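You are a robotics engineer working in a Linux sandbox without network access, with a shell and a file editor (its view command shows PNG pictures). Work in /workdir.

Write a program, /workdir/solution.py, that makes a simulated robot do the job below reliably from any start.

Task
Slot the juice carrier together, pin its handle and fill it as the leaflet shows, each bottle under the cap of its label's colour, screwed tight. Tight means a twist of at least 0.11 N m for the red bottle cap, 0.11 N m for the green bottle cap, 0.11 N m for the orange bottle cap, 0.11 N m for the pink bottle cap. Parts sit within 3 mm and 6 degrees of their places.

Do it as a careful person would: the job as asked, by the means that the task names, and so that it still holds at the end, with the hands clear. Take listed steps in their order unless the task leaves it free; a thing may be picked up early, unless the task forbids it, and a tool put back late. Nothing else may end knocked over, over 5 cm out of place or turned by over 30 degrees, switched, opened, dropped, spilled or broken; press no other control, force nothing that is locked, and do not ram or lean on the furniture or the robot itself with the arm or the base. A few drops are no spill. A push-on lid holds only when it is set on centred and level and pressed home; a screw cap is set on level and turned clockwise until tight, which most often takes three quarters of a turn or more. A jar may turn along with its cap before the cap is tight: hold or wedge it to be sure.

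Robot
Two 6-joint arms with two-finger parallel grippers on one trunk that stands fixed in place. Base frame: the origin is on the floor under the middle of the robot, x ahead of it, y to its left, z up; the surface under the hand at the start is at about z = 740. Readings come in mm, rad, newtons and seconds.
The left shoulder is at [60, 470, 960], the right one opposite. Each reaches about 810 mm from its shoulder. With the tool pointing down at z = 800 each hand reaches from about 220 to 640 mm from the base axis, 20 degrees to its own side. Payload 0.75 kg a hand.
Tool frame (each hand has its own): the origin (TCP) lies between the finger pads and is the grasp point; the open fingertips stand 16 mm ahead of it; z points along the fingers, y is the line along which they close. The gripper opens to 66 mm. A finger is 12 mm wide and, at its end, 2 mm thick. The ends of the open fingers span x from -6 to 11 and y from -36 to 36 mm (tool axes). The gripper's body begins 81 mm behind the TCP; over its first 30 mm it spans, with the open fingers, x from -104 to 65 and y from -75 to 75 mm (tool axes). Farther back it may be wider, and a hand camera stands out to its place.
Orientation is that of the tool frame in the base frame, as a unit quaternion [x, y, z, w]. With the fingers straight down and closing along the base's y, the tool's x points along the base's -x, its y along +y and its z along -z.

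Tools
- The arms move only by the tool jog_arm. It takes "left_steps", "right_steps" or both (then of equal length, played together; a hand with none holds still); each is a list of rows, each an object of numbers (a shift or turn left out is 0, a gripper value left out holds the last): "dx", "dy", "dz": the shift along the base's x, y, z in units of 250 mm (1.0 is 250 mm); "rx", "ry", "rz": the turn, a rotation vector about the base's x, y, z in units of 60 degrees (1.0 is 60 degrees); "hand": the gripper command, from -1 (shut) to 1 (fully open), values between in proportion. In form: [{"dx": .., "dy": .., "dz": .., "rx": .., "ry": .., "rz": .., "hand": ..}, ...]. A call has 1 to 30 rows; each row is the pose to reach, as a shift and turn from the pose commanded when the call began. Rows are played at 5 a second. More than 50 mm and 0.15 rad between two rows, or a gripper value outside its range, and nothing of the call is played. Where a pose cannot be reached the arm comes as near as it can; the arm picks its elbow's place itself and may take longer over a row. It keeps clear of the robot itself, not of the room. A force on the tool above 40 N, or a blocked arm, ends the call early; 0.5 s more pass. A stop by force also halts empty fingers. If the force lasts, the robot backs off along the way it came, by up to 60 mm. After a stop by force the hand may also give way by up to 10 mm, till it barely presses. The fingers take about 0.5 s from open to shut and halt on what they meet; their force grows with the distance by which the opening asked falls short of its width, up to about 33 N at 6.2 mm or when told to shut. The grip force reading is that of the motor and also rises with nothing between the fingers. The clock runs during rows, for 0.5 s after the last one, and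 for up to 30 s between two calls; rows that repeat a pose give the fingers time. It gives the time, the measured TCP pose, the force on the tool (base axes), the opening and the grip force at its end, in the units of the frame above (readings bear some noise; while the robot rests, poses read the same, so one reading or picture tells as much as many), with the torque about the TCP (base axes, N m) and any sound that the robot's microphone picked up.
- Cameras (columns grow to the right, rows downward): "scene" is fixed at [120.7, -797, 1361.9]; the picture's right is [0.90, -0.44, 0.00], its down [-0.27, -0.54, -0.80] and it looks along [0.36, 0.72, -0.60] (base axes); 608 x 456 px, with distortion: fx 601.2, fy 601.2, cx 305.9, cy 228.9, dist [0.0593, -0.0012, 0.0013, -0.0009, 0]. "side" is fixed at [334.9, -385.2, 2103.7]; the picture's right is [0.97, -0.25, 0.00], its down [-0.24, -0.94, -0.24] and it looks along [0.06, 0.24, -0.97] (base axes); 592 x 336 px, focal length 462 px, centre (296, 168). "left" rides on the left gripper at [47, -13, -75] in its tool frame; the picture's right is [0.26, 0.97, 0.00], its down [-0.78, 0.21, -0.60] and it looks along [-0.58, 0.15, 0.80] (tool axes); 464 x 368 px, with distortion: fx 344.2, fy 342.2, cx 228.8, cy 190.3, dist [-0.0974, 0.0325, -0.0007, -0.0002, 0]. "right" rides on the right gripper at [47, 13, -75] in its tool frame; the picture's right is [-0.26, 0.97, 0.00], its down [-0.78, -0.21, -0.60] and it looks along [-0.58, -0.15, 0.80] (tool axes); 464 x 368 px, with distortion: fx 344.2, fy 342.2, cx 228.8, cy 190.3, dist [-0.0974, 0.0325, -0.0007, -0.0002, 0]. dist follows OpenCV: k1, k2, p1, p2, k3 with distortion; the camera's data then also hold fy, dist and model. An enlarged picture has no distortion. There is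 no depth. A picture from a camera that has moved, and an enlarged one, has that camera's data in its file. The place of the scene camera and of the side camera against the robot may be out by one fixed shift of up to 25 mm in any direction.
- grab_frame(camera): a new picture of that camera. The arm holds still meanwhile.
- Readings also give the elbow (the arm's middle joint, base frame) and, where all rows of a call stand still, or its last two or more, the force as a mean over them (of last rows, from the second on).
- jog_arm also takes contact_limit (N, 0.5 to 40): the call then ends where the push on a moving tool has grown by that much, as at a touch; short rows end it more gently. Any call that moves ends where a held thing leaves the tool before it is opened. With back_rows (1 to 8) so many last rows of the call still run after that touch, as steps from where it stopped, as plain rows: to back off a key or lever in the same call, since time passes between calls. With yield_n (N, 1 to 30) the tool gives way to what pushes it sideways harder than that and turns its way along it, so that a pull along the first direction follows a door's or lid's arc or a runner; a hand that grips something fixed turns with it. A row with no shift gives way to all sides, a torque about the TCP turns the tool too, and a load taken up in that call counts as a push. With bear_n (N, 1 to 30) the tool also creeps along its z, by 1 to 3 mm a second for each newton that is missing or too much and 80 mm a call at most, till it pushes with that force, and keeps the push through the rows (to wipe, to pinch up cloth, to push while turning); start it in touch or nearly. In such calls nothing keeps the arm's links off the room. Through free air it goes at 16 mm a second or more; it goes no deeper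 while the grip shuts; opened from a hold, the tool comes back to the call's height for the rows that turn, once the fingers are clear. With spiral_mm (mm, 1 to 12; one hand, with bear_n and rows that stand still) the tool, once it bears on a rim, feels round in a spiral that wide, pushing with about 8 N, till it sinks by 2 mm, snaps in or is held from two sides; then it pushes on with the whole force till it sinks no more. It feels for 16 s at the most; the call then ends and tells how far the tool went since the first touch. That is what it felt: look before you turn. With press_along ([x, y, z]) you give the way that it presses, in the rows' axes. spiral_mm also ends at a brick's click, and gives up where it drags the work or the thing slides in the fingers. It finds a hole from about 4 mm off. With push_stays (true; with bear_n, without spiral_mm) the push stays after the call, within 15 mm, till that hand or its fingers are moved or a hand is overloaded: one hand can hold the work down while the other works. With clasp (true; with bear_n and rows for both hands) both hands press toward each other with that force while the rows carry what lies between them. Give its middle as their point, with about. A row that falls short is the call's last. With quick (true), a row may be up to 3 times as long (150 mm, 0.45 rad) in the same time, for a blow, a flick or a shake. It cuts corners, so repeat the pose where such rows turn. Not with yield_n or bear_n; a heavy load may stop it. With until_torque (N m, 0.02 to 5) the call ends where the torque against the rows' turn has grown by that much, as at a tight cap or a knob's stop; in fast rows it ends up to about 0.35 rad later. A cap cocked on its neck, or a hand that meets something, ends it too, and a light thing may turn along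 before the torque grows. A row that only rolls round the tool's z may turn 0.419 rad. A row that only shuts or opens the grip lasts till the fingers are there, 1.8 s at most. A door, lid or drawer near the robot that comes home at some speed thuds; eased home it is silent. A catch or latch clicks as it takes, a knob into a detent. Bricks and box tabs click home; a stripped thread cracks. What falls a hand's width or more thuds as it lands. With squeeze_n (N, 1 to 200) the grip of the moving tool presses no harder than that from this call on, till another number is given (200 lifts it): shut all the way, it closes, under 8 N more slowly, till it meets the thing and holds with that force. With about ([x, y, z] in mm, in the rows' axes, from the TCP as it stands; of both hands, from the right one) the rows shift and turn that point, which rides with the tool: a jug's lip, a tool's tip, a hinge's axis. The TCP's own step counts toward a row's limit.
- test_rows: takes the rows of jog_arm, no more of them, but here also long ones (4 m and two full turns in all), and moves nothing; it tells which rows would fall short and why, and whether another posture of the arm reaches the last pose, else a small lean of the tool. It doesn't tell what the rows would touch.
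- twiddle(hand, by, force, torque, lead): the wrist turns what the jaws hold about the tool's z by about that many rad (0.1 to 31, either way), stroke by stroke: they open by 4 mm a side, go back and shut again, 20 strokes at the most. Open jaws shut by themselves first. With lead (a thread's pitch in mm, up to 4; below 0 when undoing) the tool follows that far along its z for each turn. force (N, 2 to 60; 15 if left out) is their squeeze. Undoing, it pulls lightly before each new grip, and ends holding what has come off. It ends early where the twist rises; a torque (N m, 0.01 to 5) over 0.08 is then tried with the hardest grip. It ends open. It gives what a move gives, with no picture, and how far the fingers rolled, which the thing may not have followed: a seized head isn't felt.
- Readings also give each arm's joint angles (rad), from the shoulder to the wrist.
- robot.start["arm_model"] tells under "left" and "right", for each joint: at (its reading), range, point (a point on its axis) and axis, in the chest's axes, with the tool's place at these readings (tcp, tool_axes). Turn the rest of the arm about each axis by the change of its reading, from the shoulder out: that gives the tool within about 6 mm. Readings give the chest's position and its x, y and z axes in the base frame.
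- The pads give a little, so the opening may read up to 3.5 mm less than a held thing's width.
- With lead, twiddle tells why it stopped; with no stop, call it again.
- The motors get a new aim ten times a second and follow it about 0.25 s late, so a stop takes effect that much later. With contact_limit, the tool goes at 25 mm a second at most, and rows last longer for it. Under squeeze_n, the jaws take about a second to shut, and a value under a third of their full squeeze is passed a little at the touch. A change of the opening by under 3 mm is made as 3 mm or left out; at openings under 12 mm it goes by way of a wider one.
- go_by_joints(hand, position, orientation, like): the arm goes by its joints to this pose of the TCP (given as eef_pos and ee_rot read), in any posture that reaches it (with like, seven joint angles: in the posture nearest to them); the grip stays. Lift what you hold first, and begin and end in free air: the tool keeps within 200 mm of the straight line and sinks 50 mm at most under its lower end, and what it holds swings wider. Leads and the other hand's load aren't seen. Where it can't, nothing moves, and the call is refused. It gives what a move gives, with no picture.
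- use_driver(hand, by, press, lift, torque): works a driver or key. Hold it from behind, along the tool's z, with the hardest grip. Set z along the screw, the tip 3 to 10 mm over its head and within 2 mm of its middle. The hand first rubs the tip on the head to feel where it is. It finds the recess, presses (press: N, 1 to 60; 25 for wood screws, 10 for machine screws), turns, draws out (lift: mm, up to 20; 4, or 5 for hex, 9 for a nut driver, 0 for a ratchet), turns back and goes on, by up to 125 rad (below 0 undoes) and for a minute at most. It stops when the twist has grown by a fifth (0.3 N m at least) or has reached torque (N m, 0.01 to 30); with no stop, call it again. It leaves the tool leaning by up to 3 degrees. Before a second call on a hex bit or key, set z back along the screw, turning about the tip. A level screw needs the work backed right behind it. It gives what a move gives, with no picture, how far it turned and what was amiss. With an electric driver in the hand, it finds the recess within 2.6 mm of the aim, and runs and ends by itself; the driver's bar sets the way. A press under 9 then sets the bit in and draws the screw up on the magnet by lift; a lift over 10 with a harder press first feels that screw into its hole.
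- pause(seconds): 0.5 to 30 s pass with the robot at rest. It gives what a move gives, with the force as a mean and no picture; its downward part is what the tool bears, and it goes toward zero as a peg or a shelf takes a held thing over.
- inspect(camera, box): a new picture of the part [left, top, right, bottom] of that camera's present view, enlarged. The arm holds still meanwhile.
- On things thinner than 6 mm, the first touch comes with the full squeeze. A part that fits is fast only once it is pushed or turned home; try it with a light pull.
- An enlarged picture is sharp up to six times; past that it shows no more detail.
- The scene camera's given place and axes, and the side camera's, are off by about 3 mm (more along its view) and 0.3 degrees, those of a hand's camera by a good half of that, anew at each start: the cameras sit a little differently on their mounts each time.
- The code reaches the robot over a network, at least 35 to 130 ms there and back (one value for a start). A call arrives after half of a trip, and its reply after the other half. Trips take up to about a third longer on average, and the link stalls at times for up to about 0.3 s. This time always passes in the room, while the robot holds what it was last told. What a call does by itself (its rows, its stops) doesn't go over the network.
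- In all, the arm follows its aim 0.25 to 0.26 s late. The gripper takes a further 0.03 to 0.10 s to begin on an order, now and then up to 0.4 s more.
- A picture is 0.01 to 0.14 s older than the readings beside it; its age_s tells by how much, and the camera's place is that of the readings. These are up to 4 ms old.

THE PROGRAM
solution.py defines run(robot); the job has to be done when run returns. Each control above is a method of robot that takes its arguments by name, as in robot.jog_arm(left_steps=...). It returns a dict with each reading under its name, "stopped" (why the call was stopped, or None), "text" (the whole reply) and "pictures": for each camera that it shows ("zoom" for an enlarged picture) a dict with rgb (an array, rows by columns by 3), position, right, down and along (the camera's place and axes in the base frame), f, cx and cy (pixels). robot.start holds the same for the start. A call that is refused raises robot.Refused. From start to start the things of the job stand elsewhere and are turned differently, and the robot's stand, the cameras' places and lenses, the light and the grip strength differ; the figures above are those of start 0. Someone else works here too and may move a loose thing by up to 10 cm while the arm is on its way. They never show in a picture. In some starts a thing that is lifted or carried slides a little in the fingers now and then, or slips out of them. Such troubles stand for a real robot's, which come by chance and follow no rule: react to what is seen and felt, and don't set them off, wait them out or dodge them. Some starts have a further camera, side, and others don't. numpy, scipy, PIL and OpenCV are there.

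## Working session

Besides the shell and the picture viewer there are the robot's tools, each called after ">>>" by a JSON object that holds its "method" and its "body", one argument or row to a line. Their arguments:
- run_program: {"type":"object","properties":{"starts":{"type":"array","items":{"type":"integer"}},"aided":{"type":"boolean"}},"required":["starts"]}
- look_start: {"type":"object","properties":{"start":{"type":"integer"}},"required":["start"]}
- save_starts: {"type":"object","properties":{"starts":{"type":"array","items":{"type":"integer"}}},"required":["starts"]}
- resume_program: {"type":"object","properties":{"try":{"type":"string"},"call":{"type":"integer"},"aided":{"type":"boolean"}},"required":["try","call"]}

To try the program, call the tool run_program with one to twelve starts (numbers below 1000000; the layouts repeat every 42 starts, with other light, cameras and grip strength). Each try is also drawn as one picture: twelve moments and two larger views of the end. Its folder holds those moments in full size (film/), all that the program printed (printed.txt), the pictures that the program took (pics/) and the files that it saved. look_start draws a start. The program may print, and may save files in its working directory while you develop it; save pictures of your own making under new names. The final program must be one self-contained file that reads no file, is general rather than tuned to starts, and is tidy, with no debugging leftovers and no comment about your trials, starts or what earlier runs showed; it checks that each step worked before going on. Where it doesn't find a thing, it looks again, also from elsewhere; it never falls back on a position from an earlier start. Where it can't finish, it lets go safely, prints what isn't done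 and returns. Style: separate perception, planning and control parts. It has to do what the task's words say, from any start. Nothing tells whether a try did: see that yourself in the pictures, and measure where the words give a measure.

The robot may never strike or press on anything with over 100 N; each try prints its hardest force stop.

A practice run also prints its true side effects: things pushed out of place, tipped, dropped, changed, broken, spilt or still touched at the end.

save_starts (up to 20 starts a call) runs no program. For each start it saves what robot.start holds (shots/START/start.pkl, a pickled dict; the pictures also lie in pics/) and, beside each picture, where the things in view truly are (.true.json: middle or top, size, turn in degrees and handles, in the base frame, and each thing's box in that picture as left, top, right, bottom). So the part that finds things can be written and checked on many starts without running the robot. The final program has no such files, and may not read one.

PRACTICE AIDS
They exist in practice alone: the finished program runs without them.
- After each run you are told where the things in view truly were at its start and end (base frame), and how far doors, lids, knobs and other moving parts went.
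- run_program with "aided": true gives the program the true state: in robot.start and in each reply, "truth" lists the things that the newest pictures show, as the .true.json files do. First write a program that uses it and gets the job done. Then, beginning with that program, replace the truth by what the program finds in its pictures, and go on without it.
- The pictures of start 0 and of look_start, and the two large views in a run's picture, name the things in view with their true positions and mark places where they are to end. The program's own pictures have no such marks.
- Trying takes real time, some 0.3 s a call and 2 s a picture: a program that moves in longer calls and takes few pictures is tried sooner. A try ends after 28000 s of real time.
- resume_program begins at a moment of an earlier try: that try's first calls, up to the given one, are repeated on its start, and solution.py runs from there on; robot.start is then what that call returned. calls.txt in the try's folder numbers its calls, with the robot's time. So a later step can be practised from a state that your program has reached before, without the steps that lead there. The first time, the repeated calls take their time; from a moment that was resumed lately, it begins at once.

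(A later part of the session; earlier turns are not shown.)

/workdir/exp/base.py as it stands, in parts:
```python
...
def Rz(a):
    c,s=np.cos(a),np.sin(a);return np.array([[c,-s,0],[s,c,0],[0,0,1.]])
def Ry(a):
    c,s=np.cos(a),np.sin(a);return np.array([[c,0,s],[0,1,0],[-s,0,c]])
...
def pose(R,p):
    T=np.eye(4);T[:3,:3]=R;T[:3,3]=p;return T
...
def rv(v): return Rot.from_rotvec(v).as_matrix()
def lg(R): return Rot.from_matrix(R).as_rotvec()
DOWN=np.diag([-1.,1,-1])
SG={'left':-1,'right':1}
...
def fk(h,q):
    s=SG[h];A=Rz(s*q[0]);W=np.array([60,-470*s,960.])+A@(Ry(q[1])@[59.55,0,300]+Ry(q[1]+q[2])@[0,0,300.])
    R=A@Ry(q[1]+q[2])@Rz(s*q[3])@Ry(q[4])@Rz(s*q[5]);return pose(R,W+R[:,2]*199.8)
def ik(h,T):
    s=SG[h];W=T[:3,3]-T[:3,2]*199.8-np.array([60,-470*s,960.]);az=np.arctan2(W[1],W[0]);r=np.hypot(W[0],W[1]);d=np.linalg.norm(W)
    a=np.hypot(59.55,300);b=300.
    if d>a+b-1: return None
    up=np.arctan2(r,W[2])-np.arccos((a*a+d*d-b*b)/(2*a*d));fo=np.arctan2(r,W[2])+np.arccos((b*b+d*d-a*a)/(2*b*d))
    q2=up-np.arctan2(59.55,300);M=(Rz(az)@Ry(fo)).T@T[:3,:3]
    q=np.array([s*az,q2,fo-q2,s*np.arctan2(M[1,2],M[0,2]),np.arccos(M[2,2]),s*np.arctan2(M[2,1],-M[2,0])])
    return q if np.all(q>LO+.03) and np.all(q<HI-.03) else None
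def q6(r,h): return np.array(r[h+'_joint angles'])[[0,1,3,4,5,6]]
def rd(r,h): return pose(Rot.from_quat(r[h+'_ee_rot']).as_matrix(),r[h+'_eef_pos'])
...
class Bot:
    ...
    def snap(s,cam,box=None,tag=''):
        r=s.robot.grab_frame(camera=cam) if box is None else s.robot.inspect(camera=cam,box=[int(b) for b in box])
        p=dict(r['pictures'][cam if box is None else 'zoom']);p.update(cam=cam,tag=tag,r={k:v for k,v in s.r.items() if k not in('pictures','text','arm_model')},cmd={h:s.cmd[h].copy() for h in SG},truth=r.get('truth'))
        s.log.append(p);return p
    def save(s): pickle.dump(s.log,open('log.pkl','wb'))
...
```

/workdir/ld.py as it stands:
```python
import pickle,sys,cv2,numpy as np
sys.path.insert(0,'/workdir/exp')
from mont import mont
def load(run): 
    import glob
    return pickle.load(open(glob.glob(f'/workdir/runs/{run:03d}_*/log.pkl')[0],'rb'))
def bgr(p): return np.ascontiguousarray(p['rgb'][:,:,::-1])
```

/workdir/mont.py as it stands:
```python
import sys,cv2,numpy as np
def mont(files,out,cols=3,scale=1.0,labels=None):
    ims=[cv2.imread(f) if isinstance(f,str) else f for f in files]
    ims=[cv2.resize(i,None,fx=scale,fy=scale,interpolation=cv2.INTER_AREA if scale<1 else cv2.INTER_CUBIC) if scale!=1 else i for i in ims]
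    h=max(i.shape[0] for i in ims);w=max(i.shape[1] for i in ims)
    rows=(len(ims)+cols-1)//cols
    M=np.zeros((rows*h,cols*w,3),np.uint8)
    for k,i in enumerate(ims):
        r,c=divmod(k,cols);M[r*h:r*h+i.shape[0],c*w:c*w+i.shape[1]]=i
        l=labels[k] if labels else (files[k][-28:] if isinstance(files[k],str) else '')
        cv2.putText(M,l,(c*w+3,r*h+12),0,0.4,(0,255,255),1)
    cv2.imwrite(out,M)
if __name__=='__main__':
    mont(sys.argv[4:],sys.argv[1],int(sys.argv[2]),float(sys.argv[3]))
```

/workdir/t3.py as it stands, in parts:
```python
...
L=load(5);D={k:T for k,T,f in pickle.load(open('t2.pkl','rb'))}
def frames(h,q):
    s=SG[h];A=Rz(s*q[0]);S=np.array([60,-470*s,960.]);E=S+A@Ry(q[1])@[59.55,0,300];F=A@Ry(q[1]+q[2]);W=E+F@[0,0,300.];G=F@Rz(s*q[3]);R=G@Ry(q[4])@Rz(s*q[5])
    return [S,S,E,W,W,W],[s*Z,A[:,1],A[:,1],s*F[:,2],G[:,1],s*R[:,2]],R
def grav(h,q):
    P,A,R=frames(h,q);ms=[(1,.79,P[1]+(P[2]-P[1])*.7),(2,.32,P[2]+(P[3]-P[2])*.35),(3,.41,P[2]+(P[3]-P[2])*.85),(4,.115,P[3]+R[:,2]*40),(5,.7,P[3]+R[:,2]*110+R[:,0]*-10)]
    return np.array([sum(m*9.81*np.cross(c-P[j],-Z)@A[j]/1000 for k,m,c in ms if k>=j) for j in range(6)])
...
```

```bash
cd /workdir; head -58 $(ls -d runs/*/ | tail -1)printed.txt | cut -c1-170
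```

```text
wait
[ 1.1  4.9 16.7 -0.7  2.8 -6.7] [-9.0, 11.5, -0.2]
[ 1.1  6.3 14.  -0.7  4.2 -6.7] [-7.5, 11.3, 0.4]
[ 1.1  6.3 13.9 -1.1  1.4 -4.6] [-6.9, 9.0, 1.9]
[ 1.4  7.9 11.6 -2.7  0.9 -4. ] [-3.7, 4.6, 1.3]
0 [ 1.4  8.  11.8 -2.7  0.6 -4. ] [ 0.9  8.8 11.5  0.   0.  -6.1] [-3.1, 4.9, 0.8]
8 [ 3.8 15.8 11.2  8.7  8.9  5.9] [ 4.9 15.8 11.5  9.   9.   4.9] [-5.3, 6.9, 1.1]
16 [16.9 21.  20.8 12.1 10.6 18.2] [16.9 21.8 19.5 14.  11.  14.9] [-1.5, 1.2, 2.2]
24 [21.7 28.4 23.2 20.2 21.1 17.2] [21.9 28.8 23.5 19.  23.  18.9] [0.8, -2.0, 2.9]
26 [24.  30.1 32.2 23.7 19.9 22.5] [23.9 29.8 32.5 26.  21.  19.9] [-1.3, 2.9, 2.4]
28 [24.2 34.3 33.5 26.9 23.9 22.1] [23.9 35.8 32.5 26.  27.  21.9] [2.4, -3.1, 3.9]
30 [28.3 37.4 32.3 24.3 29.4 26.8] [26.9 36.8 32.5 26.  30.  23.9] [-2.1, 4.2, 2.1]
32 [29.4 37.4 32.9 30.6 30.6 28.4] [28.9 36.8 33.5 31.  30.  26.9] [-0.6, -0.8, 2.8]
28 [29.2 37.7 33.5 27.7 30.3 26.8] [28.9 36.8 33.5 28.  30.  26.9] [-0.8, -0.1, 2.0]
24 [26.7 37.2 33.9 25.9 29.3 26.8] [25.9 38.8 32.5 28.  30.  23.9] [-5.2, 6.9, -1.2]
20 [20.8 38.6 30.3 26.5 30.  22.7] [19.9 38.8 30.5 26.  28.  19.9] [-6.6, 8.4, -1.9]
16 [18.1 38.  27.8 21.5 22.5 21.2] [18.9 38.8 26.5 23.  23.  19.9] [-3.3, 5.0, -1.7]
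12 [14.8 38.2 25.3 14.5 13.  11.4] [14.9 38.8 25.5 16.  13.   9.9] [-1.0, 0.1, -2.4]
8 [10.7 37.4 23.2  9.9  8.1  8.4] [ 9.9 38.8 21.5 10.  11.   7.9] [-0.4, -0.6, -3.5]
4 [ 7.6 37.3 16.5  4.4  8.5  8.6] [ 7.9 36.8 14.5  5.  11.   5.9] [-1.5, 0.8, -6.1]
0 [ 2.8 38.   5.9  1.   8.9  2.5] [ 2.9 36.8  5.5  0.   9.   2.9] [2.2, -4.5, -4.1]
-4 [-2.5 30.7  8.3 -0.6 -4.6 -0.4] [-2.1 31.8  5.5  2.  -1.  -4.1] [6.2, -8.4, -3.8]
-8 [-4.7 29.3  2.4 -7.7 -4.9 -3. ] [-6.1 28.8  4.5 -5.  -5.  -4.1] [4.5, -6.4, -4.4]
-12 [ -8.4  27.7  -1.6 -13.1  -5.7  -3.5] [ -9.1  28.8  -1.5 -12.   -5.   -6.1] [1.9, -5.5, -5.2]
-30 [-28.7   9.1 -15.3 -28.5 -23.2 -30.5] [-28.1   8.8 -16.5 -28.  -22.  -30.1] [1.5, -1.2, -5.0]
-32 [-31.1   5.8 -18.1 -29.8 -28.4 -32.7] [-30.1   7.8 -20.5 -28.  -26.  -32.1] [-0.2, -1.6, -5.9]
0 [ 0.8  5.3  2.8 -3.7 -3.3 -4.4] [ 0.9  5.8  2.5 -3.  -3.  -4.1] [1.5, -2.6, 2.0]
20 [18.3 20.4 29.6 21.  11.1 17.5] [18.9 19.8 28.5 19.  11.  18.9] [-0.1, 1.0, 3.0]
-20 [-19.7  13.4  -1.  -18.4 -18.6 -15.6] [-20.1  12.8   0.5 -17.  -21.  -18.1] [4.2, -6.5, -4.0]
10 [ 9.8 13.1 17.4  8.4  2.6  6. ] [ 9.9 14.8 14.5  9.   6.   4.9] [-1.7, 3.3, 1.8]
-10 [-8.1 14.9 12.7 -7.3 -8.  -4.5] [-7.1 15.8 11.5 -9.  -7.  -4.1] [-1.7, 2.3, -3.8]
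5 [ 1.7 15.4  7.8  5.2  0.3  0.6] [ 0.9 14.8  9.5  5.   0.  -1.1] [2.1, -4.2, 2.1]
-5 [-0.5 15.1 12.8 -5.1 -4.3  0.7] [-1.1 15.8 11.5 -5.  -3.  -1.1] [-2.8, 2.7, -3.3]
0 [-1.9 15.6 11.2 -5.2 -3.2 -0.7] [-2.1 14.8 11.5 -5.  -3.  -1.1] [1.9, -1.6, -0.3]
[-1.2 15.4 11.2 -5.1 -3.  -0.1] [2.3, -1.9, 0.0]
shut 54.0 [368.2, 53.4, 889.3] err [ -1.8   4.4 -10.7] [1.5 0.8 0. ] F [-3.2, 4.2, 0.3] M [0.11, 0.11, -0.02] w 0.0 17.7 None []
 55.8 [268.7, 50.9, 784.9] err [-1.3  1.9 -5.1] [ 0.9  0.3 -0.2] F [2.6, -5.7, 1.2] M [0.2, 0.09, 0.03] w 0.0 17.9 None []
775 56.6 [269.0, 50.1, 773.6] err [-1.   1.1 -1.4] [ 0.6  0.1 -0.1] F [1.5, -2.8, 4.0] M [0.25, 0.18, 0.0] w 0.0 17.9 None []
   true z [267.9  44.9 771.2]
771 57.5 [268.8, 50.7, 769.0] err [-1.2  1.7 -2. ] [ 0.6  0.1 -0.1] F [0.8, -1.7, 3.8] M [0.23, 0.16, -0.03] w 0.0 17.7 None []
   true z [267.8  45.6 766.6]
767 58.4 [268.4, 51.5, 763.1] err [-1.6  2.5 -3.9] [ 0.8  0.2 -0.1] F [-0.4, 1.6, 4.1] M [0.26, 0.13, -0.03] w 0.0 18.2 None []
   true z [267.3  46.4 760.7]
763 59.2 [268.4, 51.0, 760.1] err [-1.6  2.  -2.9] [ 0.7  0.2 -0.1] F [-1.3, 0.8, 3.8] M [0.25, 0.19, 0.03] w 0.0 17.7 None []
   true z [267.3  45.9 757.7]
759 60.0 [268.5, 51.4, 756.8] err [-1.5  2.4 -2.2] [ 0.8  0.2 -0.1] F [-0.9, 2.3, 8.9] M [0.2, 0.23, 0.05] w 0.0 17.7 None []
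   true z [267.4  46.3 754.4]
755 60.9 [268.5, 51.4, 756.8] err [-1.5  2.4  1.8] [ 0.7  0.2 -0.1] F [-2.5, 5.3, 14.7] M [0.32, 0.31, -0.01] w 0.0 17.4 None []
   true z [267.4  46.3 754.4]
751 61.7 [268.6, 51.3, 756.8] err [-1.4  2.3  5.8] [ 0.7  0.2 -0.1] F [-3.1, 8.3, 20.4] M [0.34, 0.34, 0.02] w 0.0 17.8 None []
   true z [267.5  46.2 754.4]
747 62.6 [268.6, 51.3, 756.8] err [-1.4  2.3  9.8] [ 0.7  0.2 -0.1] F [-6.0, 12.6, 28.3] M [0.37, 0.44, -0.06] w 0.0 17.5 None []
   true z [267.5  46.2 754.4]
stopped stopped in row 1 (left hand): the force on the tool passed its limit at 40 N (the readings are from after the stop); the commanded pose is now the measured one
743 63.8 [268.3, 49.9, 757.0] err [-1.7  0.9 14. ] [ 0.5  0.1 -0.2] F [0.6, 0.3, -0.7] M [-0.22, -0.06, 0.02] w 0.0 0.0 stopped in row 1 (left hand): the force on the too
   true z [267.2  44.8 754.6]
739 64.7 [268.3, 49.9, 756.9] err [-1.7  0.9 17.9] [ 0.5  0.1 -0.1] F [-2.2, 3.1, 4.8] M [0.21, 0.22, 0.03] w 0.0 0.0 None ['stops so far: 1, the hardest at 40 N']
   true z [267.2  44.8 754.5]
```

```bash
cd /workdir; python3 - <<'E'
src=open('t3.py').read().split('for h in SG:')[0];exec(src)
np.set_printoptions(precision=3)
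for h in SG:
  K=[k for k in D if L[k]['cam']==h and not L[k]['tag']];Q=np.array([np.round(q6(L[k]['r'],h)/.001534)*.001534 for k in K]);QC=np.array([ik(h,L[k]['cmd'][h]) for k in K]);G=np.array([grav(h,q) for q in Q])
  print('quant',np.abs(Q-[q6(L[k]['r'],h) for k in K]).max(0)*1e3)
  d=np.array([fk(h,q)[:3,3]-L[k]['r'][h+'_eef_pos'] for k,q in zip(K,Q)]);print('pos-fk',d.mean(0),d.std(0))
  TA=[]
  for k,q in zip(K,Q):
    P,A,R=frames(h,q);p=fk(h,q)[:3,3];r=L[k]['r'];F=np.array(r[h+'_ft_force']);M=np.array(r[h+'_moment']);TA.append([A[j]@(np.cross((p-P[j])/1000,F)+M) for j in range(6)])
  TA=np.array(TA)
  for j in range(6):
    A=np.c_[np.ones(len(K)),G[:,j],TA[:,j]];y=(Q-QC)[:,j]*1e3;c=np.linalg.lstsq(A,y,rcond=None)[0];print('  joint',j,'c,g,tau',c,'rms',(y-A@c).std().round(2),'y',y.std().round(2),'tau pct',np.percentile(TA[:,j],[0,15,50,85,100]))
  o=np.argsort(G[:,1]);print(np.c_[G[o,1],TA[o,1],(Q-QC)[o,1]*1e3,G[o,2],TA[o,2],(Q-QC)[o,2]*1e3][::2].round(1).T)
E
```

```text
quant [0.746 0.748 0.762 0.732 0.766 0.744]
pos-fk [ 0.048 -0.019 -0.112] [0.332 0.362 0.498]
  joint 0 c,g,tau [-0.279  0.    -0.089] rms 1.64 y 1.64 tau pct [-2.223 -0.711  0.038  0.815  1.679]
  joint 1 c,g,tau [10.184  0.814  2.995] rms 11.8 y 12.48 tau pct [-2.17  -1.168  0.425  1.405  3.163]
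  joint 2 c,g,tau [-17.199   6.802   2.487] rms 3.14 y 8.18 tau pct [-4.811 -3.386 -1.515  3.456  4.795]
  joint 3 c,g,tau [ 0.837 15.479  0.811] rms 3.92 y 5.18 tau pct [-0.599 -0.279 -0.047  0.208  0.333]
  joint 4 c,g,tau [-1.286  9.859 -0.589] rms 3.47 y 4.11 tau pct [-4.135 -2.26  -0.347  1.996  3.972]
  joint 5 c,g,tau [ -0.973 -44.061  16.406] rms 5.26 y 5.37 tau pct [-0.123 -0.036  0.023  0.061  0.109]
[[ 3.5  3.7  4.5  4.9  5.   5.3  5.6  5.6  6.1  6.2  6.8  7.6  7.9  8.   8.1  8.2  8.3  8.4]
 [ 0.3 -1.6  2.8  0.5  0.9  0.5  0.6  0.4  0.9 -2.2  0.6  2.   0.2 -1.5  0.4  1.5 -0.5 -2. ]
 [17.6  1.2 20.9  3.  24.9 25.9 27.2 26.6  4.6  3.7 33.2 32.9 37.1  7.5  3.3 22.5 37.7  4.4]
 [ 3.5  3.8  3.8  3.4  3.5  3.7  3.6  3.9  3.6  3.6  3.6  3.7  3.7  3.8  3.5  3.6  3.6  3.7]
 [-2.6 -1.6  2.3  3.4 -2.8 -3.1 -2.7 -3.3  3.8 -2.1 -3.7  0.4 -3.4 -0.9  3.4  1.6 -4.8 -1.8]
 [-0.5  1.7 17.9 17.3 -3.   0.1 -1.3  2.6 13.6 -1.  -1.4 12.6 -0.1 -0.1 19.7 14.8  2.   1.4]]
quant [0.746 0.76  0.75  0.74  0.754 0.742]
pos-fk [-0.037 -0.063 -0.182] [0.334 0.295 0.516]
  joint 0 c,g,tau [-0.057  0.     0.242] rms 1.41 y 1.43 tau pct [-2.664 -1.323 -0.112  0.9    1.973]
  joint 1 c,g,tau [3.811 2.036 0.932] rms 12.68 y 12.88 tau pct [-1.952 -1.477  0.328  1.08   2.007]
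  joint 2 c,g,tau [ 59.296 -14.041   1.482] rms 4.01 y 6.12 tau pct [-4.36  -3.607 -1.46   3.428  4.099]
  joint 3 c,g,tau [-0.217 15.643  4.205] rms 2.86 y 5.26 tau pct [-0.305 -0.171  0.001  0.177  0.524]
  joint 4 c,g,tau [-0.042 17.723 -0.251] rms 5.13 y 5.64 tau pct [-4.612 -2.86  -0.72   2.339  3.951]
  joint 5 c,g,tau [-0.897 42.929 13.558] rms 4.04 y 4.15 tau pct [-0.069 -0.036  0.001  0.049  0.101]
[[ 5.4  6.1  6.4  6.6  6.9  7.2  7.4  7.6  7.8  7.9  8.1  8.2  8.3  8.5  8.7  8.8  9.   9.5]
 [-0.6  0.6  0.4  0.8 -0.2  0.4  1.7 -2.   0.9  1.1  1.2  0.2 -1.7  0.4  0.2 -1.6 -0.6 -1.8]
 [ 2.4 16.4  5.4 32.8  6.1 32.3 36.9  9.   5.  32.2  8.7 34.1  6.3  7.9 25.1 24.9 37.6 21.3]
 [ 3.6  3.8  3.7  3.8  4.   3.8  3.7  3.8  3.7  3.6  3.9  3.6  3.8  3.7  3.8  3.9  3.7  3.7]
 [ 1.3 -0.1  3.1 -2.6  2.3 -3.3 -2.2 -1.4  3.7 -2.3  3.8 -3.8 -1.5  2.6 -1.1 -3.5 -4.4 -2.7]
 [12.1 12.2 15.   1.7 12.  -1.8 -2.2  2.7 16.6  2.7  9.6  5.7  8.  11.6  7.5  1.4  4.7  8.2]]
```

```bash
cd /workdir; python3 - <<'E'
src=open('t3.py').read().split('for h in SG:')[0];exec(src)
np.set_printoptions(precision=3)
def jac(h,q):
    P,A,R=frames(h,q);p=fk(h,q)[:3,3];return np.array([np.r_[np.cross(A[j],p-P[j]),A[j]] for j in range(6)]).T
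def fuse(r,h):
    q=q6(r,h);T=fk(h,q);E=rd(r,h);e=np.r_[E[:3,3]-T[:3,3],lg(E[:3,:3]@T[:3,:3].T)];w=1/np.array([.12]*3+[.0015]*3);J=jac(h,q)*w[:,None]
    return q+np.linalg.solve(J.T@J+np.diag(1/np.array([.0006,.0006,.0006,.0007,.0007,.0007])**2),J.T@(e*w))
for h in SG:
  K=[k for k in D if L[k]['cam']==h and not L[k]['tag']];Q=np.array([fuse(L[k]['r'],h) for k in K]);QC=np.array([ik(h,L[k]['cmd'][h]) for k in K]);G=np.array([grav(h,q) for q in Q])
  print((Q-[q6(L[k]['r'],h) for k in K]).std(0)*1e3)
  for mode in range(2):
   TA=[]
   for k,q in zip(K,Q):
    P,A,R=frames(h,q);p=fk(h,q)[:3,3] if mode else P[3];r=L[k]['r'];F=np.array(r[h+'_ft_force']);M=np.array(r[h+'_moment']);TA.append([A[j]@(np.cross((p-P[j])/1000,F)+M*(j>2)) if j<3 else A[j]@M for j in range(6)])
   TA=np.array(TA)
   for j in range(6):
    A=np.c_[np.ones(len(K)),G[:,j],TA[:,j]];y=(Q-QC)[:,j]*1e3;c=np.linalg.lstsq(A,y,rcond=None)[0];print('  joint',j,'c,g,tau',c,'rms',(y-A@c).std().round(2),'y',y.std().round(2),'tau pct',np.percentile(TA[:,j],[0,15,50,85,100]))
E
```

```text
[0.505 0.52  0.453 0.344 0.4   0.171]
  joint 0 c,g,tau [-0.198  0.     2.713] rms 1.47 y 1.61 tau pct [-0.465 -0.193 -0.023  0.265  0.601]
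  joint 1 c,g,tau [1.394 1.801 5.747] rms 2.17 y 12.29 tau pct [-2.066 -1.588  0.012  2.857  3.59 ]
  joint 2 c,g,tau [-0.864  2.203  5.816] rms 2.97 y 8.21 tau pct [-1.501 -1.422 -0.699  1.667  2.205]
  joint 3 c,g,tau [-0.032 10.571 26.108] rms 3.28 y 5.12 tau pct [-0.125 -0.1    0.035  0.095  0.146]
  joint 4 c,g,tau [-0.021  4.203 13.487] rms 2.48 y 4.22 tau pct [-0.31  -0.266 -0.09   0.251  0.29 ]
  joint 5 c,g,tau [ -0.903 -45.209  15.786] rms 5.28 y 5.4 tau pct [-0.123 -0.036  0.023  0.061  0.109]
  joint 0 c,g,tau [-0.152  0.    -0.234] rms 1.6 y 1.61 tau pct [-2.227 -0.648  0.121  0.858  1.797]
  joint 1 c,g,tau [10.484  0.772  2.152] rms 11.83 y 12.29 tau pct [-2.238 -1.35   0.318  1.578  3.365]
  joint 2 c,g,tau [-15.821   6.418   2.433] rms 2.88 y 8.21 tau pct [-5.023 -3.5   -1.762  3.738  4.872]
  joint 3 c,g,tau [-0.032 10.571 26.108] rms 3.28 y 5.12 tau pct [-0.125 -0.1    0.035  0.095  0.146]
  joint 4 c,g,tau [-0.021  4.203 13.487] rms 2.48 y 4.22 tau pct [-0.31  -0.266 -0.09   0.251  0.29 ]
  joint 5 c,g,tau [ -0.903 -45.209  15.786] rms 5.28 y 5.4 tau pct [-0.123 -0.036  0.023  0.061  0.109]
[0.442 0.55  0.353 0.265 0.356 0.198]
  joint 0 c,g,tau [-0.14   0.     2.286] rms 1.15 y 1.3 tau pct [-0.519 -0.258 -0.006  0.275  0.63 ]
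  joint 1 c,g,tau [-0.195  2.153  5.88 ] rms 3.05 y 12.72 tau pct [-2.275 -1.68   0.412  3.038  3.462]
  joint 2 c,g,tau [25.405 -5.073  5.028] rms 3.99 y 6.13 tau pct [-1.396 -1.089 -0.329  1.014  1.555]
  joint 3 c,g,tau [-0.169 10.517 22.468] rms 2.05 y 5.07 tau pct [-0.154 -0.12   0.015  0.118  0.131]
  joint 4 c,g,tau [-0.036 11.4   12.022] rms 3.52 y 5.43 tau pct [-0.351 -0.32   0.255  0.319  0.352]
  joint 5 c,g,tau [-0.691 37.725  9.027] rms 4.04 y 4.12 tau pct [-0.07  -0.036  0.001  0.048  0.101]
  joint 0 c,g,tau [-0.073  0.     0.321] rms 1.25 y 1.3 tau pct [-2.857 -1.398 -0.076  0.952  2.134]
  joint 1 c,g,tau [3.856 2.017 0.001] rms 12.54 y 12.72 tau pct [-2.161 -1.424  0.067  1.14   2.315]
  joint 2 c,g,tau [ 50.244 -11.66    1.44 ] rms 4.0 y 6.13 tau pct [-4.605 -3.792 -1.69   3.637  4.409]
  joint 3 c,g,tau [-0.169 10.517 22.468] rms 2.05 y 5.07 tau pct [-0.154 -0.12   0.015  0.118  0.131]
  joint 4 c,g,tau [-0.036 11.4   12.022] rms 3.52 y 5.43 tau pct [-0.351 -0.32   0.255  0.319  0.352]
  joint 5 c,g,tau [-0.691 37.725  9.027] rms 4.04 y 4.12 tau pct [-0.07  -0.036  0.001  0.048  0.101]
```

```bash
cd /workdir; cat > exp/arm.py <<'E'
np.set_printoptions(precision=1,suppress=True,linewidth=200)
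X,Y,Z=np.eye(3)
def frames(h,q):
    s=SG[h];A=Rz(s*q[0]);S=np.array([60,-470*s,960.]);E=S+A@Ry(q[1])@[59.55,0,300];F=A@Ry(q[1]+q[2]);W=E+F@[0,0,300.];G=F@Rz(s*q[3]);R=G@Ry(q[4])@Rz(s*q[5])
    return [S,S,E,W,W,W],[s*Z,A[:,1],A[:,1],s*F[:,2],G[:,1],s*R[:,2]],R
def grav(h,q):
    P,A,R=frames(h,q);ms=[(1,.79,P[1]+(P[2]-P[1])*.7),(2,.32,P[2]+(P[3]-P[2])*.35),(3,.41,P[2]+(P[3]-P[2])*.85),(4,.115,P[3]+R[:,2]*40),(5,.7,P[3]+R[:,2]*110+R[:,0]*-10)]
    return np.array([sum(m*9.81*np.cross(c-P[j],-Z)@A[j]/1000 for k,m,c in ms if k>=j) for j in range(6)])
def jac(h,q):
    P,A,R=frames(h,q);p=P[3]+R[:,2]*199.8;return np.array([np.r_[np.cross(A[j],p-P[j]),A[j]] for j in range(6)]).T
def fuse(r,h):
    q=q6(r,h);T=fk(h,q);E=rd(r,h);e=np.r_[E[:3,3]-T[:3,3],lg(E[:3,:3]@T[:3,:3].T)];w=1/np.array([.12]*3+[.0015]*3);J=jac(h,q)*w[:,None]
    return q+np.linalg.solve(J.T@J+np.diag(1/np.array([.0006,.0006,.0006,.0007,.0007,.0007])**2),J.T@(e*w))
SAG=np.array([0,2.6,2.2,11,8,0])*1e-3;W0=np.array([1.5,0,0,2.5,3,3])*1e-3;W1=np.array([0,1.8,1.7,2,2,0])*1e-3;SOFT=np.array([4,5.8,5.8,24,13,40])*1e-3
def err(A,B): return np.r_[A[:3,3]-B[:3,3],np.degrees(lg(A[:3,:3]@B[:3,:3].T))]
class Arm:
    def __init__(s,bot,h,offs):
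        s.b=bot;s.h=h;s.offs=np.array(offs);s.res=np.zeros((2,6));s.dir=np.zeros(6);s.resync()
    @property
    def q(s): return fuse(s.b.r,s.h)+s.offs
    @property
    def T(s): return fk(s.h,s.q)
    def tau(s):
        P,A,R=frames(s.h,s.q);F=np.array(s.b.r[s.h+'_ft_force']);M=np.array(s.b.r[s.h+'_moment']);return np.array([A[j]@(np.cross((P[3]-P[j])/1000,F) if j<3 else M) for j in range(6)])
    def resync(s):
        s.b.cmd[s.h]=rd(s.b.r,s.h);s.c=s.q;s.hid=(grav(s.h,s.q)*1e-3*[0,2,2,10,8,0]+s.tau()*SOFT*[0,1,1,0,0,0]);s.dir[:]=0;s.goal=s.T
    def lead(s,q,d):
        g=grav(s.h,q);return s.hid-SAG*g+d*(W0+W1*np.abs(g))+np.where(d>0,s.res[1],np.where(d<0,s.res[0],s.res.mean(0)))
    def joints(s,T):
        q=ik(s.h,T);s.hid=np.zeros(6);s.c=q+s.lead(q,np.zeros(6));s.b.joints(s.h,fk(s.h,s.c-s.offs));s.dir[:]=0;s.goal=T.copy()
    def rows(s,qs,hand=None):
        C=s.b.cmd[s.h];rows=[];at=s.q;c=s.c.copy();d=s.dir.copy()
        for q in qs:
            mv=np.abs(q-at)>np.array([.0006,.0007,.0008,.0015,.0015,.003]);d=np.where(mv,np.sign(q-at),d);at=np.where(mv,q,at);c=np.where(mv,q+s.lead(q,d),c)
            T=fk(s.h,c-s.offs);v=np.r_[(T[:3,3]-C[:3,3])/250,lg(T[:3,:3]@C[:3,:3].T)/np.radians(60)];row=dict(zip(('dx','dy','dz','rx','ry','rz'),map(float,v)))
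            if hand is not None: row['hand']=hand
            rows.append(row)
        return rows,c,d,T
    def follow(s,qs,hand=None,learn=True,**kw):
        q0=s.q;rows,c,d,T=s.rows(qs,hand)
        s.b.r=s.b.robot.jog_arm(**{s.h+'_steps':rows},**kw);s.b.cmd[s.h]=T;s.c=c;s.dir=d
        if 'commanded pose is now' in s.b.r['text']: print('   STOP',s.b.r['stopped']);s.resync();return
        if learn:
            q=s.q;e=(c-q)-s.lead(q,d);moved=(q-q0)*d>.0015;k=(d>0).astype(int)
            for j in range(6):
                if moved[j] or e[j]*d[j]>0: s.res[k[j],j]+=e[j]*(.7 if moved[j] else 1)
    def line(s,T,step=25,hold=1,**kw):
        A=s.T;d=T[:3,3]-A[:3,3];w=lg(T[:3,:3]@A[:3,:3].T);n=int(max(1,np.ceil(np.linalg.norm(d)/step),np.ceil(np.linalg.norm(w)/.1)))
        qs=[ik(s.h,pose(rv(w*k/n)@A[:3,:3],A[:3,3]+d*k/n)) for k in list(range(1,n+1))+[n]*hold];s.goal=T.copy()
        for i in range(0,len(qs),30): s.follow(qs[i:i+30],**kw)
    def settle(s,T,tol=.5,n=6,log=False):
        for k in range(n):
            e=err(s.T,T)
            if log: print('    settle',k,e,(s.q-ik(s.h,T))*1e3)
            if np.linalg.norm(e[:3])<tol and np.linalg.norm(e[3:])<.4: break
            s.line(T)
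    def up(s,dz,**kw): s.line(pose(np.eye(3),[0,0,dz])@s.goal,**kw)
    def grip(s,v,n=3,**kw): s.b.grip(s.h,v,n,**kw)
    def show(s,t=''):
        r=s.b.r;h=s.h;print(t,r['time_s'],s.T[:3,3],'err',err(s.T,s.goal),'F',r[h+'_ft_force'],'M',r[h+'_moment'],'w',r[h+'_gripper_width'],r[h+'_gripper_force'],[l for l in r['text'].split('\n') if not l.startswith(('left_','right_','chest','time_s','left joints','right joints','stops so'))])
def truth(b,name=None,cam='scene'):
    p=b.snap(cam,tag='truth');return [(t['name'],t['centre'],t['yaw'],t['tilt']) for t in p['truth'] if name is None or any(n in t['name'] for n in name.split('|'))]
def zoom(b,cam,P,half,tag='z'):
    p=b.snap(cam,tag='pre');d=np.array(P)-p['position'];z=d@p['along'];u=p['cx']+p['f']*(d@p['right'])/z;v=p['cy']+p['f']*(d@p['down'])/z;k=p['f']*half/z;H,W=p['rgb'].shape[:2]
    return b.snap(cam,[max(0,u-k),max(0,v-k*.78),min(W,u+k),min(H,v+k*.78)],tag)
def flat(x,y,yaw,z=740.): return pose(Rz(yaw),[x,y,z])
def tr(x,y,z): return pose(np.eye(3),[x,y,z])
OFFS={'left':np.array([.51,.7,-.73,.52,-1.5,2.1])*.01,'right':np.array([-.18,.3,.3,-1.9,1.87,1.37])*.01}
E
cat > exp/e3.py <<'E'
def run(robot):
    b=Bot(robot);L=Arm(b,'left',OFFS['left']);R=Arm(b,'right',OFFS['right'])
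    R.joints(pose(Rz(1.2)@Ry(-.9)@DOWN,[330,-20,930]))
    for k,(x,y,top) in enumerate([(328,294.3,804),(430,299,795),(498,302,883)]):
        G=pose(Rz(np.radians(-87))@DOWN,[x,y,top-8])@tr(-25 if k==0 else 0,0,0)
        if k==2: G=G@tr(0,0,-4)
        L.joints(tr(0,0,(950 if k<2 else 960)-G[2,3])@G);L.grip(-.35);L.show('above');b.snap('left',tag='above')
        L.line(tr(0,0,32)@G);L.settle(L.goal,log=True);b.snap('left',tag='pre');L.line(G,step=10);L.show('down');L.settle(G,log=True)
        L.grip(-1);L.show('shut');b.snap('left',tag='shut');L.up(25,step=5);L.show('lift');L.up(110);L.show('lifted');b.snap('left',tag='held');print(truth(b,'board'))
        S=pose(Rz(np.radians(-20))@DOWN,[350,130,900 if k<2 else 960]);L.joints(tr(0,0,50)@S);L.line(S);L.show('shown');b.snap('left',tag='held')
        c=S[:3,3]-[0,0,22 if k<2 else 60]
        R.joints(pose(Rz(1.22)@Ry(-.9)@DOWN,c+Rz(1.22)@[-150 if k<2 else -190,-12,-40]))
        b.snap('right',tag='face');zoom(b,'right',c,75 if k<2 else 105);zoom(b,'right',c-[0,0,20 if k<2 else 60]+S[:3,0]*30,35);zoom(b,'right',c+[0,0,15]-S[:3,0]*40,35);zoom(b,'scene',c,120)
        R.joints(pose(Rz(1.2)@Ry(-.9)@DOWN,[280,-100,930]))
        L.joints(tr(0,0,130)@G);L.line(tr(0,0,14)@G);L.settle(L.goal,log=True);L.line(tr(0,0,-1)@G,step=3);L.show('back');L.grip(-.35);L.up(100);print(truth(b,'board'))
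    b.save()
E
cat exp/base.py exp/arm.py exp/e3.py > solution.py; cat > out.sh <<'E'
#!/bin/bash
cat $(ls -d /workdir/runs/*/ | tail -1)printed.txt | cut -c1-${1:-220}
E
chmod +x out.sh
```

```text
(no output)
```

>>> {"method": "run_program", "body": {
  "starts": [11],
  "aided": true
}}

```text
start 11: the program crashed; ended at 65 s after 62 calls; force stops 2, the hardest at 45 N; side effects: ca handle is still touched; picture: runs/007_start11/film.png
truly, at the start (base frame, mm): carrier floor middle [370.0, 49.0, 762.0], turned -92.0 degrees; cross board middle [328.0, 294.0, 775.0], turned -87.0 degrees; cross board middle [362.0, 296.0, 775.0], turned -87.0 degrees; cross board middle [396.0, 297.0, 775.0], turned -87.0 degrees; side board middle [430.0, 299.0, 770.0], turned -87.0 degrees; side board middle [464.0, 300.0, 770.0], turned -87.0 degrees; handle board middle [498.0, 302.0, 814.0], turned -87.0 degrees; locking pin middle [262.0, -114.0, 748.0], turned -131.0 degrees; locking pin middle [232.0, 134.0, 748.0], turned -92.0 degrees; pomegranate juice bottle middle [301.0, -178.0, 788.0], turned 109.0 degrees; apple juice bottle middle [512.0, 98.0, 788.0], turned -169.0 degrees; orange juice bottle middle [489.0, -219.0, 788.0], turned -115.0 degrees; raspberry juice bottle middle [396.0, -177.0, 788.0], turned -52.0 degrees; red bottle cap middle [447.0, -115.0, 747.0], turned -19.0 degrees; green bottle cap middle [520.0, -148.0, 747.0], turned -144.0 degrees; orange bottle cap middle [580.0, -142.0, 747.0], turned 58.0 degrees
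truly, at the end (base frame, mm): carrier floor middle [370.0, 49.0, 762.0], turned -92.0 degrees; cross board middle [327.0, 294.0, 775.0], turned -87.0 degrees; cross board middle [361.0, 296.0, 775.0], turned -87.0 degrees; cross board middle [395.0, 297.0, 775.0], turned -87.0 degrees; side board middle [432.0, 299.0, 770.0], turned -87.0 degrees; side board middle [463.0, 300.0, 770.0], turned -87.0 degrees; handle board middle [502.0, 302.0, 814.0], turned -87.0 degrees; locking pin middle [262.0, -114.0, 748.0], turned -131.0 degrees; locking pin middle [232.0, 134.0, 748.0], turned -92.0 degrees; pomegranate juice bottle middle [301.0, -178.0, 788.0], turned 109.0 degrees; apple juice bottle middle [512.0, 98.0, 788.0], turned -169.0 degrees; orange juice bottle middle [489.0, -219.0, 788.0], turned -115.0 degrees; raspberry juice bottle middle [396.0, -177.0, 788.0], turned -52.0 degrees; red bottle cap middle [447.0, -115.0, 747.0], turned -19.0 degrees; green bottle cap middle [520.0, -148.0, 747.0], turned -144.0 degrees; orange bottle cap middle [580.0, -142.0, 747.0], turned 58.0 degrees
.06, -0.26, -0.04] w 21.8 0.0 []
    settle 0 [-0.2 -0.4 -0.4  0.2  0.3  0.1] [ 1.6  3.7 -4.9 -1.4  6.9  3.7]
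    settle 1 [-0.6  0.8 -1.9  0.1  0.1  0. ] [-0.5  2.9  3.2 -1.9 -3.6  1.5]
    settle 2 [ 1.1 -0.   1.9  0.  -0.2  0. ] [-0.4 -2.5 -3.6 -1.9  3.6  1.5]
    settle 3 [ 0.1  0.4  0.5 -0.2 -0.2  0.1] [-1.8 -3.2  3.4  2.2 -4.  -1.6]
    settle 4 [ 0.2  0.1 -0.7 -0.   0.2  0.1] [-1.4  3.6 -3.4  2.3  3.4 -1.6]
    settle 5 [ 0.7  0.2  0.5 -0.  -0.  -0. ] [-1.   0.1 -2.3 -0.   1.7 -1.3]
down 61.3 [441.8 298.  805.3] err [11.8 -1.  18.3 -0.8 -3.   0.1] F [-8.3, 5.8, 26.0] M [0.31, -1.2, 0.11] w 21.8 0.1 []
    settle 0 [11.8 -1.  18.3 -0.8 -3.   0.1] [ -5.7 -39.4  -8.9 -11.7  -5.3   3.5]
   STOP stopped in row 2 (left hand): the force on the tool passed its limit at 40 N (the readings are from after the stop); the commanded pose is now the measured one
    settle 1 [14.5 -1.5 17.7 -1.  -3.6  0.1] [ -6.7 -36.3 -11.2 -13.5 -16.3   3.5]
    settle 2 [14.3 -0.9 17.7 -0.8 -3.5  0. ] [ -6.5 -36.4 -11.2 -17.3 -14.4   5.7]
   STOP stopped in row 2 (left hand): the force on the tool passed its limit at 45 N (the readings are from after the stop); the commanded pose is now the measured one
    settle 3 [13.9 -1.2 17.8 -0.8 -3.3 -0. ] [ -6.  -35.3 -13.6 -15.5  -9.    3.9]
Traceback (most recent call last):
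  File "solution.py", line 136, in run
    L.line(tr(0,0,32)@G);L.settle(L.goal,log=True);b.snap('left',tag='pre');L.line(G,step=10);L.show('down');L.settle(G,log=True)
                                                                                                             ~~~~~~~~^^^^^^^^^^^^
  File "solution.py", line 116, in settle
    s.line(T)
    ~~~~~~^^^
  File "solution.py", line 110, in line
    for i in range(0,len(qs),30): s.follow(qs[i:i+30],**kw)
                                  ~~~~~~~~^^^^^^^^^^^^^^^^^
  File "solution.py", line 101, in follow
    s.b.r=s.b.robot.jog_arm(**{s.h+'_steps':rows},**kw);s.b.cmd[s.h]=T;s.c=c;s.dir=d
          ~~~~~~~~~~~~~~~~~^^^^^^^^^^^^^^^^^^^^^^^^^^^^
Refused: row 1 steps farther than a row can; nothing moved
```

```bash
cd /workdir; ./out.sh 200 | head -45; python3 - <<'E'
from ld import *
L=load(7);idx=[i for i,p in enumerate(L) if p['tag']=='z' and p['cam']=='right']
mont([bgr(L[i]) for i in idx],'v/a.png',3,1.2,[str(i) for i in idx])
E
```

```text
above 6.2 [330.4 267.4 948.9] err [ 1.1 -1.9 -1.1  0.2  0.1 -0. ] F [9.1, -6.4, 0.0] M [0.11, 0.16, 0.01] w 21.4 0.0 []
    settle 0 [ 0.2 -1.6  2.  -0.  -0.2 -0.1] [ 4.2 -3.4 -4.3 -1.7  5.2  4. ]
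    settle 1 [ 0.5 -0.8  0.3 -0.1 -0.2  0.1] [ 1.6 -0.2 -1.  -1.7 -2.1  4. ]
    settle 2 [-1.1  1.3 -1.  -0.1  0.3 -0.1] [ -4.5  -0.1   4.8   7.7  -1.5 -11.9]
    settle 3 [-0.8  1.5 -0.9  0.4  0.3 -0. ] [-0.9  2.3  0.6 -3.   4.9  0.5]
    settle 4 [ 0.8  0.4 -0.7  0.  -0.1  0. ] [-1.7  2.8 -0.8 -1.8 -2.2  0.2]
    settle 5 [ 0.7 -0.8  0.3 -0.1 -0.2 -0.1] [ 1.5 -0.2 -1.1 -2.1 -2.6  1.9]
down 16.5 [329.4 269.6 796.7] err [ 0.1  0.3  0.7 -0.2  0.2  0.5] F [1.7, -2.0, 5.0] M [0.11, 0.21, 0.06] w 21.4 0.1 []
    settle 0 [ 0.1  0.3  0.7 -0.2  0.2  0.5] [-3.6 -1.9 -0.   7.6  2.1 -1.5]
    settle 1 [-0.1 -0.4 -0.1  0.  -0.2 -0. ] [ 2.2 -0.4  1.2 -3.2 -3.   4.4]
shut 19.0 [329.7 268.9 795.6] err [ 0.4 -0.4 -0.4 -0.  -0.3 -0.4] F [0.5, 1.1, 2.7] M [-0.15, -0.15, 0.04] w 5.1 25.1 []
lift 21.2 [328.7 269.7 820.2] err [-0.6  0.4 -0.8 -0.  -0.3 -0.4] F [-0.2, -0.1, -8.6] M [-0.19, -0.26, -0.08] w 5.1 25.3 []
lifted 23.3 [329.2 270.2 930.9] err [-0.1  0.9 -0.1 -0.1  0.2  0.2] F [-1.0, 0.1, -8.3] M [-0.19, -0.18, 0.07] w 5.1 25.8 []
[('cross board', [325.0, 295.0, 910.0], -87.0, 0), ('cross board', [361.0, 296.0, 775.0], -87.0, 0), ('cross board', [395.0, 297.0, 775.0], -87.0, 0), ('side board', [429.0, 299.0, 770.0], -87.0, 0), 
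shown 26.9 [349.4 130.8 899.4] err [-0.6  0.8 -0.6 -0.1 -0.1 -0.4] F [1.4, -1.5, 3.9] M [0.22, 0.21, -0.02] w 4.8 25.1 []
    settle 0 [ 0.  -1.6 -0.2  0.1  0.2  0. ] [ 3.7  4.6 -6.9  0.4  6.1  4.2]
    settle 1 [ 0.8  0.2 -0.7  0.2  0.3  0. ] [-2.   5.7 -6.   0.1  5.7 -1.7]
    settle 2 [ 0.7  0.4  0.  -0.1 -0.1 -0.3] [-2.4 -0.4  0.5  0.3 -2.5 -8.6]
    settle 3 [-3.   2.   0.1  0.3  0.5  0.2] [ 0.3 -4.2  6.5  0.6  7.7  4.1]
    settle 4 [ 1.  -1.4  0.4 -0.1 -0.2  0.1] [ 1.3  1.  -3.8  0.3 -1.   2.1]
    settle 5 [ 0.6 -1.   0.3 -0.1 -0.2 -0.2] [ 1.3 -0.2 -1.   0.2 -2.8 -1.7]
back 44.3 [330.1 268.8 795.7] err [ 0.8 -0.5  0.7 -0.2 -0.3 -0.2] F [1.6, -0.7, 8.2] M [0.04, 0.22, -0.03] w 4.8 25.1 []
[('cross board', [327.0, 294.0, 775.0], -87.0, 0), ('cross board', [361.0, 296.0, 775.0], -87.0, 0), ('cross board', [395.0, 297.0, 775.0], -87.0, 0), ('side board', [429.0, 299.0, 770.0], -87.0, 0), 
above 51.0 [429.4 300.  952.4] err [-0.6  1.   2.4 -0.  -0.3  0.1] F [-9.3, 4.5, -2.7] M [-0.06, -0.26, -0.04] w 21.8 0.0 []
    settle 0 [-0.2 -0.4 -0.4  0.2  0.3  0.1] [ 1.6  3.7 -4.9 -1.4  6.9  3.7]
    settle 1 [-0.6  0.8 -1.9  0.1  0.1  0. ] [-0.5  2.9  3.2 -1.9 -3.6  1.5]
    settle 2 [ 1.1 -0.   1.9  0.  -0.2  0. ] [-0.4 -2.5 -3.6 -1.9  3.6  1.5]
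    settle 3 [ 0.1  0.4  0.5 -0.2 -0.2  0.1] [-1.8 -3.2  3.4  2.2 -4.  -1.6]
    settle 4 [ 0.2  0.1 -0.7 -0.   0.2  0.1] [-1.4  3.6 -3.4  2.3  3.4 -1.6]
    settle 5 [ 0.7  0.2  0.5 -0.  -0.  -0. ] [-1.   0.1 -2.3 -0.   1.7 -1.3]
down 61.3 [441.8 298.  805.3] err [11.8 -1.  18.3 -0.8 -3.   0.1] F [-8.3, 5.8, 26.0] M [0.31, -1.2, 0.11] w 21.8 0.1 []
    settle 0 [11.8 -1.  18.3 -0.8 -3.   0.1] [ -5.7 -39.4  -8.9 -11.7  -5.3   3.5]
   STOP stopped in row 2 (left hand): the force on the tool passed its limit at 40 N (the readings are from after the stop); the commanded pose is now the measured one
    settle 1 [14.5 -1.5 17.7 -1.  -3.6  0.1] [ -6.7 -36.3 -11.2 -13.5 -16.3   3.5]
    settle 2 [14.3 -0.9 17.7 -0.8 -3.5  0. ] [ -6.5 -36.4 -11.2 -17.3 -14.4   5.7]
   STOP stopped in row 2 (left hand): the force on the tool passed its limit at 45 N (the readings are from after the stop); the commanded pose is now the measured one
    settle 3 [13.9 -1.2 17.8 -0.8 -3.3 -0. ] [ -6.  -35.3 -13.6 -15.5  -9.    3.9]
Traceback (most recent call last):
  File "solution.py", line 136, in run
    L.line(tr(0,0,32)@G);L.settle(L.goal,log=True);b.snap('left',tag='pre');L.line(G,step=10);L.show('down');L.settle(G,log=True)
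  File "<stdin>", line 2, in <module>
  File "/workdir/ld.py", line 6, in load
    return pickle.load(open(glob.glob(f'/workdir/runs/{run:03d}_*/log.pkl')[0],'rb'))
                            ~~~~~~~~~~~~~~~~~~~~~~~~~~~~~~~~~~~~~~~~~~~~~~~^^^
IndexError: list index out of range
```

View /workdir/v/a.png

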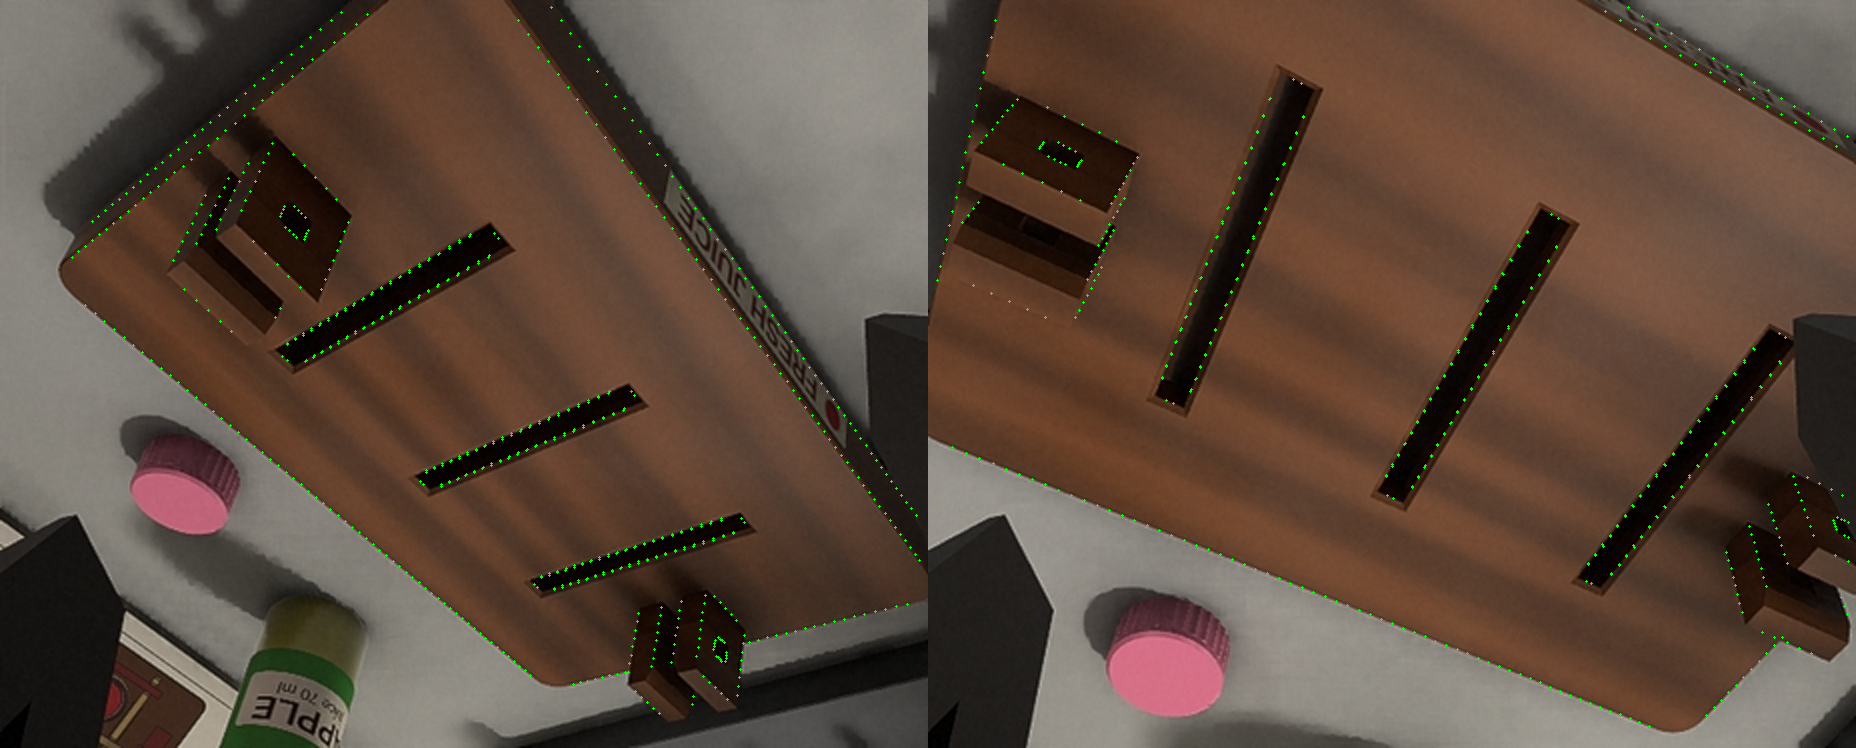

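```bash
cd /workdir; ls runs/007_start11/pics/*.png | xargs -n1 basename | tr '\n' ' '; ls runs/007_start11/film; P=runs/007_start11/pics; python3 mont.py v/a.png 3 1.1 $(ls $P/*zoom.png) $(ls $P/*left.png | sed -n '4p') $(ls runs/007_start11/film/*.png | tail -1)
```

```text
000_left.png 000_right.png 000_scene.png 000_side.png 005_left.png 014_left.png 019_left.png 023_left.png 024_scene.png 027_left.png 030_right.png 031_right.png 032_zoom.png 033_right.png 034_zoom.png 035_right.png 036_zoom.png 037_scene.png 038_zoom.png 054_scene.png 057_left.png 067_left.png 00_0s.png
01_6s.png
02_16s.png
03_23s.png
04_24s.png
05_30s.png
06_36s.png
07_47s.png
08_48s.png
09_54s.png
10_65s.png
11_65s.png
```

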